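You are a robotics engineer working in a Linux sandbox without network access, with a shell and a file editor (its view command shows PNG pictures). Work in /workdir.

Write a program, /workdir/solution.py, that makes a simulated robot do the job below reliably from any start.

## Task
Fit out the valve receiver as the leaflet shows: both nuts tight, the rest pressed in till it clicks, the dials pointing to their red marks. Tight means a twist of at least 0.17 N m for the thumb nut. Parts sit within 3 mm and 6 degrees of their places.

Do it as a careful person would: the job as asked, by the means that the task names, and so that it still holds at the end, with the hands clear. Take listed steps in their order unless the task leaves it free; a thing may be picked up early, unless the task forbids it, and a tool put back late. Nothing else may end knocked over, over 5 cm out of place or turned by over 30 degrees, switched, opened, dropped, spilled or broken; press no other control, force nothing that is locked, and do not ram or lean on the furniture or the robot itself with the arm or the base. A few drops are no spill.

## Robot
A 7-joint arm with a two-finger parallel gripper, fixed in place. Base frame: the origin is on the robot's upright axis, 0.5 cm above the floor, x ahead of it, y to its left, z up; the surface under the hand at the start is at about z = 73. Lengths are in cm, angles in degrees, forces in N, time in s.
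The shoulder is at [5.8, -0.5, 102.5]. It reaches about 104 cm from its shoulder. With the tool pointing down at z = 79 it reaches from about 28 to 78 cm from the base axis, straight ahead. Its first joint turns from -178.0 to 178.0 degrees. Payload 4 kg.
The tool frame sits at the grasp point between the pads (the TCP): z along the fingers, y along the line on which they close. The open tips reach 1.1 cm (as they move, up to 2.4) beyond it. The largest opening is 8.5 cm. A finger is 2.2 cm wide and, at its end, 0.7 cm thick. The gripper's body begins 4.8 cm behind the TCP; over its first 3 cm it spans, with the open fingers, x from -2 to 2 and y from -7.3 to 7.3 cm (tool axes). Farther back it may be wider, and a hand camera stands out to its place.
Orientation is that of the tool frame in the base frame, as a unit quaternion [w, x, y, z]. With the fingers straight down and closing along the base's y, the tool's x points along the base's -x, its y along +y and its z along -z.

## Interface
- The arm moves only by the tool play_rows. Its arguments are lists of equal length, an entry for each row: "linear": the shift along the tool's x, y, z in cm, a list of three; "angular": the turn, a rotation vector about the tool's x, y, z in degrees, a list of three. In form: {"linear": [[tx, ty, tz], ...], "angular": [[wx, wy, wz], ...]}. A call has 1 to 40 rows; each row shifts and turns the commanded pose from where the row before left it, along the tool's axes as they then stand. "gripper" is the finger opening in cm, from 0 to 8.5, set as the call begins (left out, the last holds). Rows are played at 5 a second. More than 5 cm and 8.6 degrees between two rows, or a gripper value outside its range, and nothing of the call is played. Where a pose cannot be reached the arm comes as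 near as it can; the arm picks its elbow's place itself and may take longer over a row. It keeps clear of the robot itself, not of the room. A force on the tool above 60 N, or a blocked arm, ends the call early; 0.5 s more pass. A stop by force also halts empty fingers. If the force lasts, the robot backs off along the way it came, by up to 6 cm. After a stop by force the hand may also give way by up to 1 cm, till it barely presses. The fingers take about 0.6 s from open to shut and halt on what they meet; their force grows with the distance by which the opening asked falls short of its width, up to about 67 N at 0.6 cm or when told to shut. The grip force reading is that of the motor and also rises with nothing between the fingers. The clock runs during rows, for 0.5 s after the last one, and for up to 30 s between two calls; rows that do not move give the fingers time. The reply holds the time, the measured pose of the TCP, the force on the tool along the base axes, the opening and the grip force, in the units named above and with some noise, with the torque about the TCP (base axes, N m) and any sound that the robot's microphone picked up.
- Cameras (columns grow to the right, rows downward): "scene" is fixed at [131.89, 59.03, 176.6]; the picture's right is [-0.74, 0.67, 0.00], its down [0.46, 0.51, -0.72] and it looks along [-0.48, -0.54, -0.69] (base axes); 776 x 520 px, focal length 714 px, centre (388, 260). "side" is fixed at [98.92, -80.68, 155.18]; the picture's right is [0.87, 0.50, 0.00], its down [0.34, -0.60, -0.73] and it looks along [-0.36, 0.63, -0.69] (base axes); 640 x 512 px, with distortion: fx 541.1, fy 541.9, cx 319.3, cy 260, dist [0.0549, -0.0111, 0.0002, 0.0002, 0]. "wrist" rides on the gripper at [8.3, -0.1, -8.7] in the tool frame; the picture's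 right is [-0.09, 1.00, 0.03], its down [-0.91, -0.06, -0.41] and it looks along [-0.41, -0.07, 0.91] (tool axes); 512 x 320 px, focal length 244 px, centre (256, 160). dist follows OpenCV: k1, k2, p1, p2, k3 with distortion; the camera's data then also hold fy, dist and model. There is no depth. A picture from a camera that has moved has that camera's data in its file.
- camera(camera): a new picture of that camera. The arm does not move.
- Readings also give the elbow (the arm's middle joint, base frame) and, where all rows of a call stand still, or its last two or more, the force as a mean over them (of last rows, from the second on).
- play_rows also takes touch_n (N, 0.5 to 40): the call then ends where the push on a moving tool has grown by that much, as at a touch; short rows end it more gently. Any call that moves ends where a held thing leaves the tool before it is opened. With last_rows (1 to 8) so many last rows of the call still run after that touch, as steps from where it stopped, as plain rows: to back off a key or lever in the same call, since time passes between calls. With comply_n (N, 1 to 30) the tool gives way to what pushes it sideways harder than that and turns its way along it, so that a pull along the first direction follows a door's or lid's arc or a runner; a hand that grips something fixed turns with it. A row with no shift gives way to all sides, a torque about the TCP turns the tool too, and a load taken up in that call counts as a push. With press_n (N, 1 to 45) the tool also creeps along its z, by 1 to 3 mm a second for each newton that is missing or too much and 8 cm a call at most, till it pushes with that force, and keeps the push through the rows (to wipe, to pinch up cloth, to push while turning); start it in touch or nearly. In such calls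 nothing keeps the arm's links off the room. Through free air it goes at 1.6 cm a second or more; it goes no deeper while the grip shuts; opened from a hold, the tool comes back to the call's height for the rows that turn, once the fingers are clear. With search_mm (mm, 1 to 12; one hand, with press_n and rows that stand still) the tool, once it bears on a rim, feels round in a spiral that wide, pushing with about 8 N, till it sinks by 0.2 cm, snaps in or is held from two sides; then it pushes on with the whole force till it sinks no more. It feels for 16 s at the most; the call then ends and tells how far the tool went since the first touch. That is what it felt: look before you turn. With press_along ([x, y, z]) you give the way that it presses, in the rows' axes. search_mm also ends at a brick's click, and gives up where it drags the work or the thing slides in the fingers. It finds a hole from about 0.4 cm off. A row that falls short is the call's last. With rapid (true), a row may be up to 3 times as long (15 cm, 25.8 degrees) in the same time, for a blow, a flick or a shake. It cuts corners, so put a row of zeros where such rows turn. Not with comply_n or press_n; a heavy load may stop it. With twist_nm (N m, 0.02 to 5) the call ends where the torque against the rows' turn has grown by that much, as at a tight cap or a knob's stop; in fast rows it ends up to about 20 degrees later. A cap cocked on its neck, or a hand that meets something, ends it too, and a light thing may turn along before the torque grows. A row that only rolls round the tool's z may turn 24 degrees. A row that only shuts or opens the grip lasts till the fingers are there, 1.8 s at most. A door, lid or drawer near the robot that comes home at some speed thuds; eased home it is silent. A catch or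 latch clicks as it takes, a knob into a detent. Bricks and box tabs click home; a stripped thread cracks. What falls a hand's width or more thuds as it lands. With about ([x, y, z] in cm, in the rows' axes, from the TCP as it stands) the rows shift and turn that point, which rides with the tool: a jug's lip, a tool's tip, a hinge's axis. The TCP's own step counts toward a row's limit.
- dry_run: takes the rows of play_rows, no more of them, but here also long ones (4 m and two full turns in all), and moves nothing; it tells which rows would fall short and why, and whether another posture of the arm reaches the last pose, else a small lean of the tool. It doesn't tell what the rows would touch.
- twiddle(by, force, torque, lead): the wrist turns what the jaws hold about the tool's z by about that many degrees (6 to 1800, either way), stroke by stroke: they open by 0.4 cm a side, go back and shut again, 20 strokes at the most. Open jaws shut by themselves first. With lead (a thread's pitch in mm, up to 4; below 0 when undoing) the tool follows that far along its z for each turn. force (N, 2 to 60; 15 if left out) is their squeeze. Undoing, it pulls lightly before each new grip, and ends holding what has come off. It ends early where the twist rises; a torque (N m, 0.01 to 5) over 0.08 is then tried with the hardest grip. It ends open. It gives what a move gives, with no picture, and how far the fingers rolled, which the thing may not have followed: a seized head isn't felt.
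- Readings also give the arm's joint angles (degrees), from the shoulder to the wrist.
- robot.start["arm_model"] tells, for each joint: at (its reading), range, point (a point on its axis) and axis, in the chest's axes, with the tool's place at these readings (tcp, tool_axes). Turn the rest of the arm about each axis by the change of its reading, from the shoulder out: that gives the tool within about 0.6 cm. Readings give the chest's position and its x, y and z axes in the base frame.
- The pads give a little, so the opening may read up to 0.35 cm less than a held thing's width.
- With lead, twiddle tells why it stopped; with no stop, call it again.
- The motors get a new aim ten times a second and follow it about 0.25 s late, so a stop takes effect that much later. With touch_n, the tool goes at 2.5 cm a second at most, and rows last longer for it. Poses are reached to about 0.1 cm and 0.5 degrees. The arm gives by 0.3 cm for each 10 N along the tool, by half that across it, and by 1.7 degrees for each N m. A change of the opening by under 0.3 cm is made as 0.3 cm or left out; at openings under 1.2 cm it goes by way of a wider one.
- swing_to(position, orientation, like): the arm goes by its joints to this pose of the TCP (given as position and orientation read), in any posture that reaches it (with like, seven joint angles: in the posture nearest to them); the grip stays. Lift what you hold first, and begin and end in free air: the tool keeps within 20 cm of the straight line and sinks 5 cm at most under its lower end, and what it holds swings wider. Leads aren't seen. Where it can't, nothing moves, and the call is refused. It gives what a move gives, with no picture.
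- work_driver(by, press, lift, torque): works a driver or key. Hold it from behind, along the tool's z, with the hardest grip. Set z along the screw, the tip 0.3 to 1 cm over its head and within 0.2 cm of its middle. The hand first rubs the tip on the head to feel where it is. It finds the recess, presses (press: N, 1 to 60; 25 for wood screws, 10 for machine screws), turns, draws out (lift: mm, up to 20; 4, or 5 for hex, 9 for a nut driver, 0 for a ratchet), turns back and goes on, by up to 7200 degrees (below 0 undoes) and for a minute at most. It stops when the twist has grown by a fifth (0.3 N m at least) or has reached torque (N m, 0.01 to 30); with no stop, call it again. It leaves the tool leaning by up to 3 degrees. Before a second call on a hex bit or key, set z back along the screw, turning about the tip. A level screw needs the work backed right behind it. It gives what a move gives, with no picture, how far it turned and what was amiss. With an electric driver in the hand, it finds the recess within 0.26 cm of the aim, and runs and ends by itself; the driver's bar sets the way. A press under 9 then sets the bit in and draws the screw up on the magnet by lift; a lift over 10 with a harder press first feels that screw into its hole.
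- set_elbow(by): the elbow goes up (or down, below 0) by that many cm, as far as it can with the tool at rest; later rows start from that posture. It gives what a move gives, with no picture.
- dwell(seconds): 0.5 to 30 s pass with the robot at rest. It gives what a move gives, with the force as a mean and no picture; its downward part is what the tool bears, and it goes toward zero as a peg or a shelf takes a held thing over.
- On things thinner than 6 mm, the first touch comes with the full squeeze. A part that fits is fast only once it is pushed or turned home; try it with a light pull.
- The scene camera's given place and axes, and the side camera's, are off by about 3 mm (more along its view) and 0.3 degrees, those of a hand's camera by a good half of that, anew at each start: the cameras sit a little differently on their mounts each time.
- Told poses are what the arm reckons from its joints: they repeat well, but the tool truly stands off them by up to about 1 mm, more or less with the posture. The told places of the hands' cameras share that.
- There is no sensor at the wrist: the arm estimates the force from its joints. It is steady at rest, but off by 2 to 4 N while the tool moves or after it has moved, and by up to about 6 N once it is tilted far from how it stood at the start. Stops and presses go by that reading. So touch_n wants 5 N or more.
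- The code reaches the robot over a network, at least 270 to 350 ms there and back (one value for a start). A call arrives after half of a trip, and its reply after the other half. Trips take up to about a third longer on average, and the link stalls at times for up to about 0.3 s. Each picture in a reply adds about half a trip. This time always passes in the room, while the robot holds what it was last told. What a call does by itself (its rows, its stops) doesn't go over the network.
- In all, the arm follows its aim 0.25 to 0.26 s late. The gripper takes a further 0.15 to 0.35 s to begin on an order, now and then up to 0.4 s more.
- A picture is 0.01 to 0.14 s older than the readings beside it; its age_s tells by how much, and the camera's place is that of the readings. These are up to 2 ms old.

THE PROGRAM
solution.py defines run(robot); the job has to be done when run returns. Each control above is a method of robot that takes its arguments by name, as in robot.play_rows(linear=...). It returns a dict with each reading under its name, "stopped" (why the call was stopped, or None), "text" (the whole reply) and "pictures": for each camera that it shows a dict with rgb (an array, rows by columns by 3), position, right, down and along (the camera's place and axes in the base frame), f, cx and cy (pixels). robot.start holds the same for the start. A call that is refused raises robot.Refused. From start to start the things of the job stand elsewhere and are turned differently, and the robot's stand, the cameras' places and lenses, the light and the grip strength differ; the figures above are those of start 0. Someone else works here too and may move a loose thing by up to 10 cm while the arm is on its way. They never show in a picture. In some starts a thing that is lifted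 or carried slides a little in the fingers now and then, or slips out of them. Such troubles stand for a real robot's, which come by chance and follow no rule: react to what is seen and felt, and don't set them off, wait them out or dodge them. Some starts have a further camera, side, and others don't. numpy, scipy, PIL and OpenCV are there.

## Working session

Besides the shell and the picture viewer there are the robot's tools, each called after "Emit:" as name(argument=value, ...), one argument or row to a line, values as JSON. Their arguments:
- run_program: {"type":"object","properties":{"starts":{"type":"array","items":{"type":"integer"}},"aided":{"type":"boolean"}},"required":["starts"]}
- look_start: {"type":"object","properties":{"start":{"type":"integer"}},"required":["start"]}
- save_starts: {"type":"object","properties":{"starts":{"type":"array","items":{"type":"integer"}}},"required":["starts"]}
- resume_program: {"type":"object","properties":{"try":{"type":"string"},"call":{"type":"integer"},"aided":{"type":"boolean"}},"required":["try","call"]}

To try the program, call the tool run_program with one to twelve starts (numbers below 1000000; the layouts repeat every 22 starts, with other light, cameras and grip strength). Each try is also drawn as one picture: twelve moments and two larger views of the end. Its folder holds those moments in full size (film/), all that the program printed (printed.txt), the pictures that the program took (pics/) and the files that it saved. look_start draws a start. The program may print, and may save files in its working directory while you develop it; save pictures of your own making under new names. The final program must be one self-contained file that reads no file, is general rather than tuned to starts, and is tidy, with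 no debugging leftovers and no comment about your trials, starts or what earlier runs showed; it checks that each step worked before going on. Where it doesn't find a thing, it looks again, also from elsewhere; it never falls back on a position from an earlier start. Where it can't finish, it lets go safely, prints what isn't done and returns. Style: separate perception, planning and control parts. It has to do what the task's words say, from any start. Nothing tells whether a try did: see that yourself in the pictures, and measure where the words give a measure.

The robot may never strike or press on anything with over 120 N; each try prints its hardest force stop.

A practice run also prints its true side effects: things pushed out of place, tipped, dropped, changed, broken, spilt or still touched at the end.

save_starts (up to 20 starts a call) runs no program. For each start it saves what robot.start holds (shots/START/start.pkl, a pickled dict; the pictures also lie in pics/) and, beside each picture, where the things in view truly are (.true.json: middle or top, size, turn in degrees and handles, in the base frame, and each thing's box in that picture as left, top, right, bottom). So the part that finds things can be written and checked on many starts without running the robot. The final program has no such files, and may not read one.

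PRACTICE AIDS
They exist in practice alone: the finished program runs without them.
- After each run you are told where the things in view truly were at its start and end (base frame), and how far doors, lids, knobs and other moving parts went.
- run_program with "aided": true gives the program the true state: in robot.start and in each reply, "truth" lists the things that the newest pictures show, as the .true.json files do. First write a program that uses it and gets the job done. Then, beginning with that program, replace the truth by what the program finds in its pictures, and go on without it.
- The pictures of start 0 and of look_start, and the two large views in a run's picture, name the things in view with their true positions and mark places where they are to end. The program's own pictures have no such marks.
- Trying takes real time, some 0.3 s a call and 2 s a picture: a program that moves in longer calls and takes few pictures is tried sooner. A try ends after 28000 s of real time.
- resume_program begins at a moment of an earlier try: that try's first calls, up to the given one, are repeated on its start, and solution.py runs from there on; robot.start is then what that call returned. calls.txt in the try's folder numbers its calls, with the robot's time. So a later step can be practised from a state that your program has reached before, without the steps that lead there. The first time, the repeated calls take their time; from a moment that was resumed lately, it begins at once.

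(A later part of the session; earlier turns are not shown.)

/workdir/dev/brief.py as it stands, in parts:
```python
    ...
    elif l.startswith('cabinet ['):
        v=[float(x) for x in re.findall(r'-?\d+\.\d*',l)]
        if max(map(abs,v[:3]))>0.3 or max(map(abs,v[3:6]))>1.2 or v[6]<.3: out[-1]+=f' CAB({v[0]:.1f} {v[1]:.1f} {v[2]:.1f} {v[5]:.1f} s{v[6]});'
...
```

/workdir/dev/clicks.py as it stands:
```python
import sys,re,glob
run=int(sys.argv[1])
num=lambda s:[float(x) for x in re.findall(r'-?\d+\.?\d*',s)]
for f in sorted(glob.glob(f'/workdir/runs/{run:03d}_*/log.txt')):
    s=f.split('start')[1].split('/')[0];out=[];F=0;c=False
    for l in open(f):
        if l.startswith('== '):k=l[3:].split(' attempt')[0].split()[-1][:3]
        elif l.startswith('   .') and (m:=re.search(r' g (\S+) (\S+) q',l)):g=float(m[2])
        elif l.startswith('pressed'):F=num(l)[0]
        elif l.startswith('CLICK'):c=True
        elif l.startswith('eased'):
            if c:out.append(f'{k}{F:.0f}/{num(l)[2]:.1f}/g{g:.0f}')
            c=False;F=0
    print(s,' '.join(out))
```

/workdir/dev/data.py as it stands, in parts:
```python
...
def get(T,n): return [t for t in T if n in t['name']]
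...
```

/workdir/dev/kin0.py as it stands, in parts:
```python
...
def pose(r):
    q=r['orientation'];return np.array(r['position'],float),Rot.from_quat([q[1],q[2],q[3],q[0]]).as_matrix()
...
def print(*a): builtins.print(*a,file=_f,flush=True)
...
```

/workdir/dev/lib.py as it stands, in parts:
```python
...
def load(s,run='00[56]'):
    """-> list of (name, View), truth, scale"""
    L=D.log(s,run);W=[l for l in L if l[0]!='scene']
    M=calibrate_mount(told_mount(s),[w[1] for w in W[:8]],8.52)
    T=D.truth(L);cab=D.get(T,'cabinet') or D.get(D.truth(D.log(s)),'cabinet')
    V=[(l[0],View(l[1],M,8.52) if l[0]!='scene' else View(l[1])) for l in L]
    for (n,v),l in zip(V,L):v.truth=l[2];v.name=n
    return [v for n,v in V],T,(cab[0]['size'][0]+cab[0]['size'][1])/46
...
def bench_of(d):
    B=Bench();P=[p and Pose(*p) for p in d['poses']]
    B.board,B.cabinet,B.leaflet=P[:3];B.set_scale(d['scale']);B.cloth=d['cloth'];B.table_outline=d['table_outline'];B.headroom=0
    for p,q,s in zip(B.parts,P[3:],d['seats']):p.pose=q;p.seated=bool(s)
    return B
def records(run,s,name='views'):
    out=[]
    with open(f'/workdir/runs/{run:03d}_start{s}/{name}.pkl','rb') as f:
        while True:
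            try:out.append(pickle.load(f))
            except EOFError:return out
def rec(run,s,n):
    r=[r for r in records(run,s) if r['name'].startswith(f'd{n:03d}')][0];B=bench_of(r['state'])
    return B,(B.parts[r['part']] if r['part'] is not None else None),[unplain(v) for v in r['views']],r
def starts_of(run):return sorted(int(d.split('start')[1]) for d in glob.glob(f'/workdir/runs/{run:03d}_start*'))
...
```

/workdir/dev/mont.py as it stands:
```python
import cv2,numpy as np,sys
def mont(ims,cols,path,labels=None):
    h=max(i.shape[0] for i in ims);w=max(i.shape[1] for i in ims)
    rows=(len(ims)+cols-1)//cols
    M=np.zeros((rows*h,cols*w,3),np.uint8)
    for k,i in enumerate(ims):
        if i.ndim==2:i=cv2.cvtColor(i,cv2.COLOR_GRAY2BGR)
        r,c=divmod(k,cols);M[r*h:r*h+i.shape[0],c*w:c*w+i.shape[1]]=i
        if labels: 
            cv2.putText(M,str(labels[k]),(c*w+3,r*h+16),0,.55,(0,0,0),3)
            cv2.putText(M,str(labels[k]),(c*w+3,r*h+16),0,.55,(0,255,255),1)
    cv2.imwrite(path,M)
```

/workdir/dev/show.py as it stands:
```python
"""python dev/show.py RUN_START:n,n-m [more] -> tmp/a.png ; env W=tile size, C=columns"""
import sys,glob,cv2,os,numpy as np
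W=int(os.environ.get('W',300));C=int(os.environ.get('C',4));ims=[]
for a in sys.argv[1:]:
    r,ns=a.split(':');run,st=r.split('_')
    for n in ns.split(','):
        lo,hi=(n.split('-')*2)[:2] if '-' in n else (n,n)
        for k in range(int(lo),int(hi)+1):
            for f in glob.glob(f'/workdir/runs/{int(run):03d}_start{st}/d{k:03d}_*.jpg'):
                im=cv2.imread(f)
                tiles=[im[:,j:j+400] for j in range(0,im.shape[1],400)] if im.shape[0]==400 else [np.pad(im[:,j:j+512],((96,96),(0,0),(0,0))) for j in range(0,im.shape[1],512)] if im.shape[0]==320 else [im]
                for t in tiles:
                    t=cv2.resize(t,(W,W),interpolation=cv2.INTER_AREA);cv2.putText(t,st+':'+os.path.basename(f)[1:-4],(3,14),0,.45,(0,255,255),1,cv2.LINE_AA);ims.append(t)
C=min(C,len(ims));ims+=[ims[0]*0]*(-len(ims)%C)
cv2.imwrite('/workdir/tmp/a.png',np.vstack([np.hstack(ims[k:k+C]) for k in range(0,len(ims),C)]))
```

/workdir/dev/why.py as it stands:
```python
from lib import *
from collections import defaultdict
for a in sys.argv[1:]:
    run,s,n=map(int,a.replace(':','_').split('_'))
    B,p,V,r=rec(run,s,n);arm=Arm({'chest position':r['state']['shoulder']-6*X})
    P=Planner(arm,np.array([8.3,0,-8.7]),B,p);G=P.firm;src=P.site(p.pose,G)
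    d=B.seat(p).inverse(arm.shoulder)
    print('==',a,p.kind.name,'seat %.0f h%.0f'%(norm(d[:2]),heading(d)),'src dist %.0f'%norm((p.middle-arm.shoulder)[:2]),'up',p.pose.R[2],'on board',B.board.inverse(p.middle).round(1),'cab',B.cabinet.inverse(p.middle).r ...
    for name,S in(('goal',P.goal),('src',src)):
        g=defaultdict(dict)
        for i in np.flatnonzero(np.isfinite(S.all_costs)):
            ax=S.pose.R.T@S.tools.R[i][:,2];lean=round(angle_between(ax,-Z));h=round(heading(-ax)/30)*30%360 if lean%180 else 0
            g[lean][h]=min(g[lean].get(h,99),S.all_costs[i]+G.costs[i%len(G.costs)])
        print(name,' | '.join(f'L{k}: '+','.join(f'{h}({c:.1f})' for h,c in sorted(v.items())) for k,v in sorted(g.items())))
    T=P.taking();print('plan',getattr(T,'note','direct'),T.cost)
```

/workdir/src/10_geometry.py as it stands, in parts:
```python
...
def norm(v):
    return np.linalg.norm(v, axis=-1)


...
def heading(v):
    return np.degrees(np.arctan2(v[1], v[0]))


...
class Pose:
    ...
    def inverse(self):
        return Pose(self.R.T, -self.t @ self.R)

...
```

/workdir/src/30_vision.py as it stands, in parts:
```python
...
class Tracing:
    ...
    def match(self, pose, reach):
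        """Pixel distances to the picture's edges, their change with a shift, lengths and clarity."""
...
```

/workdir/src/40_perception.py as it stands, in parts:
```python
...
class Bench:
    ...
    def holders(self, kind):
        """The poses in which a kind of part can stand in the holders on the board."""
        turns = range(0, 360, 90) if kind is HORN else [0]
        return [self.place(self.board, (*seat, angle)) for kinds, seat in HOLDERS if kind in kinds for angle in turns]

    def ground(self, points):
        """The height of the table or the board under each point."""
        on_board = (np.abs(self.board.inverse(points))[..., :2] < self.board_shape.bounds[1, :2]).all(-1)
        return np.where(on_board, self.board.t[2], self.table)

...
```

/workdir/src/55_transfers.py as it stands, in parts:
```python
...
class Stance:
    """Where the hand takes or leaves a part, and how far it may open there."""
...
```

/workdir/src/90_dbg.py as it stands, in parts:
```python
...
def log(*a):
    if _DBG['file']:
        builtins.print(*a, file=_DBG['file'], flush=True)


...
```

```bash
cd /workdir && grep -hE '^d(098|099|100|101)_' runs/010_start6/log.txt; grep -hE '^d(128|129|130|131)_' runs/010_start15/log.txt;  grep -hE '^d(089|090|091|092|154|155|156|157)_' runs/010_start16/log.txt; cd dev; python -c "
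from lib import *
for s,n in ((6,98),(15,128),(16,89),(16,154)):
    B,p,V,r=rec(10,s,n);h=min(B.holders(p.kind),key=lambda h:norm(h.t-p.pose.t))
    print(s,heading(B.board.R[:,0]),(h.inverse@p.pose).t,[ (t['name'][:4],t['yaw'],t['tilt']) for t in records(10,s)[0]['truth'] if 'valve' in t['name'] or 'board' in t['name']])
import json
for s in range(45):
    f=glob.glob(f'/workdir/shots/{s}/**/*.true.json',recursive=True)
    if not f:continue
    T=[]
    for x in f:
        j=json.load(open(x));T+=j if isinstance(j,list) else j.get('things',[])
    b=[t for t in T if 'board' in t['name']]
    if b:print(s,{t['name'][:4]:(t['yaw']-b[0]['yaw']+45)%90-45 for t in T if 'valve' in t['name'] and t['tilt']<10},end='; ')
"
```

```text
d098_inspect_redvalve q 0.60 true-est [ 0.12 -0.09 -0.18] tilt 0/0 yaw 36.0/152
d099_hover_redvalve q 0.65 true-est [ 0.02 -0.07 -0.17] tilt 0/0 yaw 36.0/152
d100_lifted_redvalve q 0.65 true-est [ 0.07 -0.07 -0.12] tilt 1/1 yaw 36.0/153
d101_seat_redvalve q 0.48 true-est [ 0.27 -0.03 -0.32] tilt 1/2 yaw -71.0/46
d128_inspect_silvervalve q 0.70 true-est [ 0.04  0.06 -0.01] tilt 0/0 yaw 43.0/171
d129_hover_silvervalve q 0.75 true-est [-0.01  0.01 -0.01] tilt 0/0 yaw 43.0/-99
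d130_lifted_silvervalve q 0.61 true-est [-0.1  -0.06 -0.  ] tilt 0/1 yaw 44.0/-99
d131_seat_silvervalve q 0.43 true-est [-0.01  0.01 -0.04] tilt 2/3 yaw 59.0/-84
d089_inspect_goldvalve q 0.75 true-est [-0.14 -0.02  0.08] tilt 0/0 yaw -99.0/86
d090_hover_goldvalve q 0.73 true-est [-0.09 -0.03  0.07] tilt 0/0 yaw -99.0/86
d091_lifted_goldvalve q 0.43 true-est [-0.06 -0.03  0.1 ] tilt 0/1 yaw -99.0/86
d092_seat_goldvalve q 0.47 true-est [-0.1  -0.05  0.11] tilt 3/2 yaw -112.0/73
d154_inspect_goldvalve q 0.75 true-est [-0.1  -0.04  0.07] tilt 0/0 yaw -131.0/-120
d155_hover_goldvalve q 0.79 true-est [-0.11 -0.02  0.07] tilt 0/0 yaw -131.0/-30
d156_lifted_goldvalve q 0.48 true-est [-0.16  0.02  0.17] tilt 0/1 yaw -131.0/-30
d157_seat_goldvalve q 0.43 true-est [-0.14  0.02  0.15] tilt 2/2 yaw -113.0/-12
6 137.54606339251697 [-1.29 -7.09  0.14] [('red ', 36.0, 0), ('gold', -139.0, 85), ('silv', -129.0, 0), ('teal', 138.0, 0)]
15 128.61879264240736 [-1.22  1.03  0.01] [('red ', -157.0, 85), ('gold', -51.0, 0), ('silv', 43.0, 0), ('teal', 129.0, 0)]
16 85.91952928512805 [-0.01 -0.   -0.01] [('red ', 16.0, 85), ('gold', -99.0, 0), ('silv', 86.0, 88), ('teal', 86.0, 0)]
16 85.85927667342828 [10.99 -1.35 -0.13] [('red ', 16.0, 85), ('gold', -99.0, 0), ('silv', 86.0, 88), ('teal', 86.0, 0)]
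14 {}; 
```

```bash
cd /workdir
W=260 C=6 python dev/show.py 10_0:166-169,176-178 10_14:62-64,71,73 10_29:34; grep -E '^(d1(6[6-9]|7[0-9]|8[0-6])_|laying|plan)' runs/010_start0/log.txt | tail -32 | sed 's/  */ /g' | head -24
```

```text
plan direct 1.3 lean 50.0 [0. 0. 1.42] 5.4 gold valve
plan relay 3.1 lean 2.0 [0. 0. 1.02] 5.4 red valve
laying 0.0 [76.28 8.16 74.3 ]
plan direct 1.7 lean 51.0 [0. 0. 1.42] 5.4 red valve
d166_inspect_silvervalve q 0.78 true-est [ 0.06 -0. -0.07] tilt 85/85 yaw -177.0/-177
plan makeshift 5.5 lean 14.0 [0. 0. 1.2] 8.5 silver valve
d167_hover_silvervalve q 0.69 true-est [ 0.04 0.04 -0.07] tilt 85/85 yaw -177.0/-177
d168_lifted_silvervalve q -0.01 true-est [-0.88 1.83 -0.21] tilt 77/84 yaw -158.0/-177
laying 0.4 [ 47.91 -56.1 74.31]
d169_inspect_silvervalve not found
d170_search_silvervalve q 0.43 true-est [2.15 0.6 0.29] tilt 85/87 yaw -70.0/-72
d171_inspect_silvervalve q 0.11 true-est [ 4.09 0.56 -0.02] tilt 85/86 yaw -75.0/-73
d172_inspect_silvervalve not found
d173_search_silvervalve q 0.73 true-est [-0.83 -0.48 0.43] tilt 85/86 yaw -75.0/-75
d174_inspect_silvervalve not found
d175_search_silvervalve q 0.90 true-est [ 0.07 -0.02 -0.12] tilt 85/86 yaw -75.0/-76
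d176_inspect_silvervalve q 0.88 true-est [-0. 0. -0.09] tilt 85/85 yaw -75.0/-74
plan makeshift 5.2 lean 60.0 [0. 0. 1.34] 6.0 silver valve
d177_hover_silvervalve q 0.99 true-est [-0.03 -0.02 -0.09] tilt 85/85 yaw -75.0/-75
d178_lifted_silvervalve q 0.87 true-est [-0.03 0.01 -0.14] tilt 85/84 yaw -75.0/-75
laying 0.9 [ 47.96 -56.25 74.27]
d179_inspect_silvervalve q 0.09 true-est [ 6.11 -0.62 -0.07] tilt 85/85 yaw -94.0/-94
d180_inspect_silvervalve q 0.38 true-est [ 2.91 -0.25 -0.15] tilt 85/85 yaw -94.0/-94
d181_inspect_silvervalve q 0.37 true-est [ 0.11 -0.06 -0.07] tilt 85/85 yaw -94.0/-93
```

View /workdir/tmp/a.png

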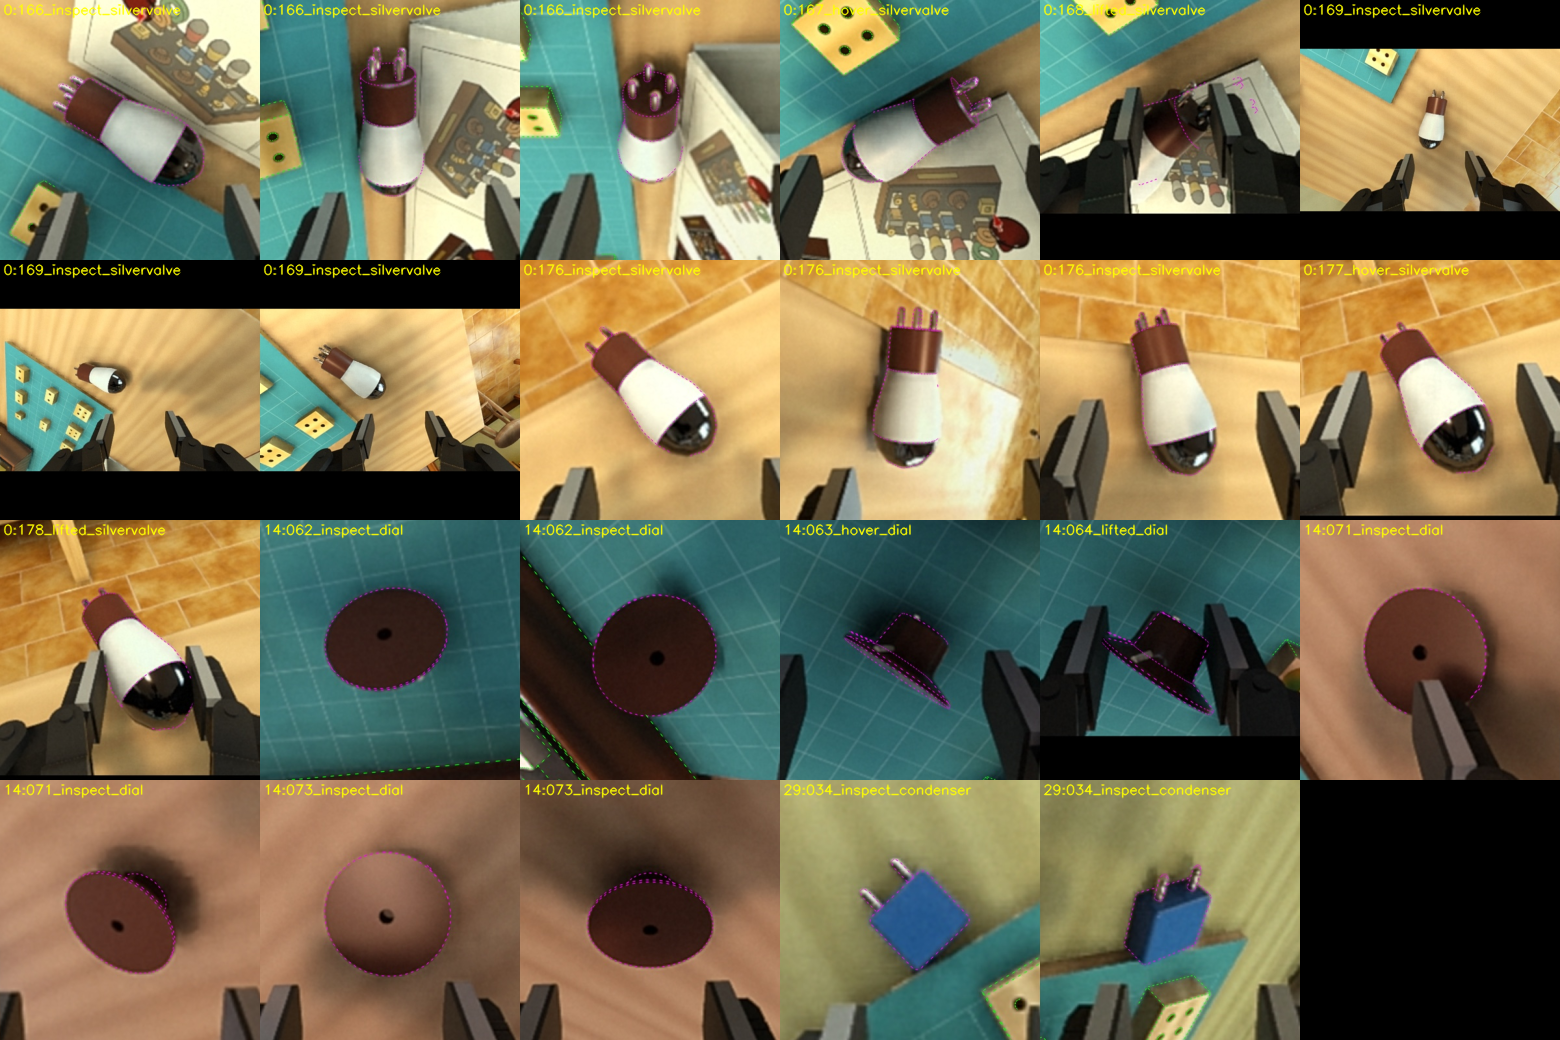

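```bash
cd /workdir
cd dev; python why.py 10_29:34; python - <<'E'
from lib import *
import re
for s in starts_of(10):
    R={r['name'][:4]:r for r in records(10,s)};B=bench_of(R['d001']['state']);lay=None;out=[]
    for l in open(f'../runs/010_start{s}/log.txt'):
        if l.startswith('== '):k=l[3:].split(' attempt')[0]
        if l.startswith('plan'):note=l.split()[1][0]
        if l.startswith('laying') and ('valve' in k or 'pilot' in k):lay=k,np.array([float(x) for x in re.findall(r'-?\d+\.\d*',l[l.index('['):])]),note
        if lay and re.match(r'd\d+_inspect',l) and lay[0]==k:
            t=[t for t in R[l[:4]]['truth'] if k in t['name']]
            if t and t[0]['tilt']>45:out.append(f"{k[0]}{lay[2]} {'mat' if B.ground(lay[1])>B.table+.3 else 'TAB'} {norm((t[0]['centre']-lay[1])[:2])-(3.2 if 'valve' in k else .9)*B.scale:.1f}")
            elif not t:out.append(k[0]+' gone')
            lay=None
    print(s,out)
E
```

```text
== 10_29:34 condenser seat 43 h166 src dist 84 up [-0.  1.  0.] on board [-36.9   4.6  -0.1] cab [37.5 20.4 -6.4] relay 2.6
goal L0: 0(0.1) | L12: 0(0.2),90(0.2),180(0.2),270(0.2) | L24: 0(0.2),90(0.4),180(1.7),270(0.4) | L35: 0(1.3),90(1.0),180(2.2),270(0.9) | L45: 90(1.4),270(1.1) | L55: 90(1.7),270(1.8) | L65: 90(2.5),270(2.4) | L78: 90(3.6),270(3.9) | L90: 90(5.6)
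src 
plan anyhow inf
0 ['gr mat -0.0', 'rr TAB 0.1', 'sm TAB 1.6', 'sm TAB 4.3']
1 ['pr TAB 0.1', 'pd TAB 0.0', 'pd TAB 0.1', 'pd TAB 0.0', 'pd TAB 6.8', 'pr TAB 0.1', 'pd TAB 0.1', 'pd TAB 0.0', 'pd TAB 0.1', 'pd TAB 0.3', 'pd TAB -0.1', 'pd TAB 0.4', 'pr mat 0.0', 'rr TAB 0.0']
2 []
3 ['pm mat -0.1', 'rr TAB -0.1']
4 ['pr TAB 0.1']
6 ['rd TAB 3.3', 'rr TAB -0.1', 'sd TAB -0.0']
13 ['pr TAB 0.0']
14 ['gr TAB 0.1']
15 ['pm TAB 0.1', 'sd TAB -0.0']
16 ['pm mat -0.1', 'sr mat -0.0', 'gd TAB 0.1', 'gd TAB 0.1']
29 ['rr TAB 0.1', 'sm TAB 0.2']
31 ['rr mat -0.0', 'sr TAB 0.0']
```

```bash
cd /workdir && sed -n 1,135p src/10_geometry.py | grep -v '^$' | head -120; grep -n "def \|^class " src/10_geometry.py | sed -n '24,60p'; cat dev/ed.py dev/build.py
```

```text
"""Fits out the valve receiver. Lengths are in cm, angles in degrees, forces in N."""
from contextlib import suppress
from copy import copy
from dataclasses import dataclass, field
from functools import cache, cached_property
from itertools import product
from operator import itemgetter
import cv2
import numpy as np
from scipy.ndimage import gaussian_filter
from scipy.spatial import ConvexHull, cKDTree
from scipy.spatial.transform import Rotation
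cv2.setNumThreads(1)
# ======================================================================================
# Geometry
# ======================================================================================
X, Y, Z = np.eye(3)
first = itemgetter(0)
def norm(v):
    return np.linalg.norm(v, axis=-1)
def unit(v):
    return v / np.maximum(norm(v), 1e-9)[..., None]
def dot(a, b):
    return np.einsum("...i,...i->...", a, b)
def turn(vector):
    """The matrix (or matrices) of a rotation vector in degrees."""
    return Rotation.from_rotvec(vector, degrees=True).as_matrix()
def turn_vector(matrix):
    return Rotation.from_matrix(matrix).as_rotvec(degrees=True)
def angle_between(a, b):
    return np.degrees(np.arccos(np.clip(dot(unit(a), unit(b)), -1, 1)))
def turn_onto(a, b):
    """The smallest rotation that takes direction a to direction b."""
    return turn(unit(np.cross(a, b)) * angle_between(a, b))
def heading(v):
    return np.degrees(np.arctan2(v[1], v[0]))
def level(angle):
    """The horizontal unit vector with this heading."""
    return turn(Z * angle)[:, 0]
def wrap(angle, period=360):
    return (angle + period / 2) % period - period / 2
def corners(bounds):
    """The eight corners of a box given by its lowest and highest one."""
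    return np.array(list(product(*np.transpose(bounds))))
def spread_directions(count):
    """Unit vectors spread evenly over the sphere."""
    z = (2 * np.arange(count) + 1) / count - 1
    spin = np.arange(count) * np.pi * (3 - np.sqrt(5))
    return np.c_[np.sqrt(1 - z ** 2) * np.cos(spin), np.sqrt(1 - z ** 2) * np.sin(spin), z]
def even_picks(weights, count):
    """Indices drawn evenly in proportion to the weights."""
    total = np.cumsum(weights)
    return np.searchsorted(total, (np.arange(count) + 0.5) / count * total[-1])
DIRECTIONS = spread_directions(160)
SKETCH = 60
class Pose:
    """A rigid placement with axes R and origin t; calling it places points."""
    def __init__(self, R=np.eye(3), t=(0, 0, 0)):
        self.R, self.t = np.asarray(R, float), np.asarray(t, float)
    def __call__(self, points):
        return points @ self.R.T + self.t
    def __matmul__(self, other):
        return type(other)(self.R @ other.R, self(other.t))
    @property
    def inverse(self):
        return Pose(self.R.T, -self.t @ self.R)
    @property
    def axis(self):
        return self.R[..., 2]
    def shifted(self, shift):
        return type(self)(self.R, self.t + shift)
    def turned(self, R, about):
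        return Pose(R @ self.R, R @ (self.t - about) + about)
class Poses(Pose):
    """A row of placements."""
    def __call__(self, points):
        return np.float32(points) @ np.float32(self.R.swapaxes(1, 2)) + np.float32(self.t[:, None])
    def __getitem__(self, index):
        return (Poses if self.t[index].ndim > 1 else Pose)(self.R[index], self.t[index])
    @classmethod
    def of(cls, poses):
        return cls(np.vstack([pose.R.reshape(-1, 3, 3) for pose in poses]), np.vstack([pose.t for pose in poses]))
class Solid:
    """A skin stretched over rings of vertices, with a material for each band between two."""
    def __init__(self, rings, materials):
        rings = np.asarray(rings, float)
123:    def __getitem__(self, index):
127:    def of(cls, poses):
131:class Solid:
134:    def __init__(self, rings, materials):
147:    def edges(self):
156:    def skin(self, spacing):
169:    def convex_pieces(self):
180:def box(material, size, foot=(0, 0, 0), R=np.eye(3)):
186:def circle(radius, sides):
191:def lathe(materials, profile, foot=(0, 0, 0), R=np.eye(3), sides=None):
197:def disc(material, radius, centre, R=np.eye(3), sides=None):
202:class Shape:
205:    def __init__(self, solids, scale=1.0, spacing=0.25):
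217:    def skin(self, spacing):
229:    def cloud(self):
233:    def patches(self):
252:    def sketches(self):
262:    def hulls(self):
267:    def holds(self, points, margin=0.0):
272:    def hides(self, points, eye):
281:    def outline(self, eye):
def sub(p,a,b,n=1):
    import glob
    p=glob.glob('/workdir/src/'+str(p)+'*')[0];s=open(p).read();assert a in s,(p,a);open(p,'w').write(s.replace(a,b,n))
def between(p,a,b,new):
    """replace from the start of a up to (not including) b; b None = end of file"""
    import glob
    p=glob.glob('/workdir/src/'+str(p)+'*')[0];s=open(p).read();i=s.index(a);j=len(s) if b is None else s.index(b,i+1);open(p,'w').write(s[:i]+new+s[j:])
"""python dev/build.py [final] [extra files appended]"""
import glob,sys
final='final' in sys.argv
text=''
for f in sorted(glob.glob('/workdir/src/*.py'))+[a for a in sys.argv[1:] if a.endswith('.py')]:
    if final and 'dbg' in f:continue
    text+=''.join(l for l in open(f) if not(final and '#dbg' in l))
compile(text,'solution.py','exec');open('/workdir/solution.py','w').write(text);print(text.count('\n'),'lines')
```

```bash
cd /workdir && wc -l src/*.py
```

```text
   296 src/10_geometry.py
   233 src/20_models.py
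   327 src/30_vision.py
   504 src/40_perception.py
   161 src/50_space.py
   316 src/55_transfers.py
    17 src/58_groping.py
   190 src/60_control.py
   118 src/65_scout.py
   302 src/70_job.py
   109 src/90_dbg.py
  2573 total
```

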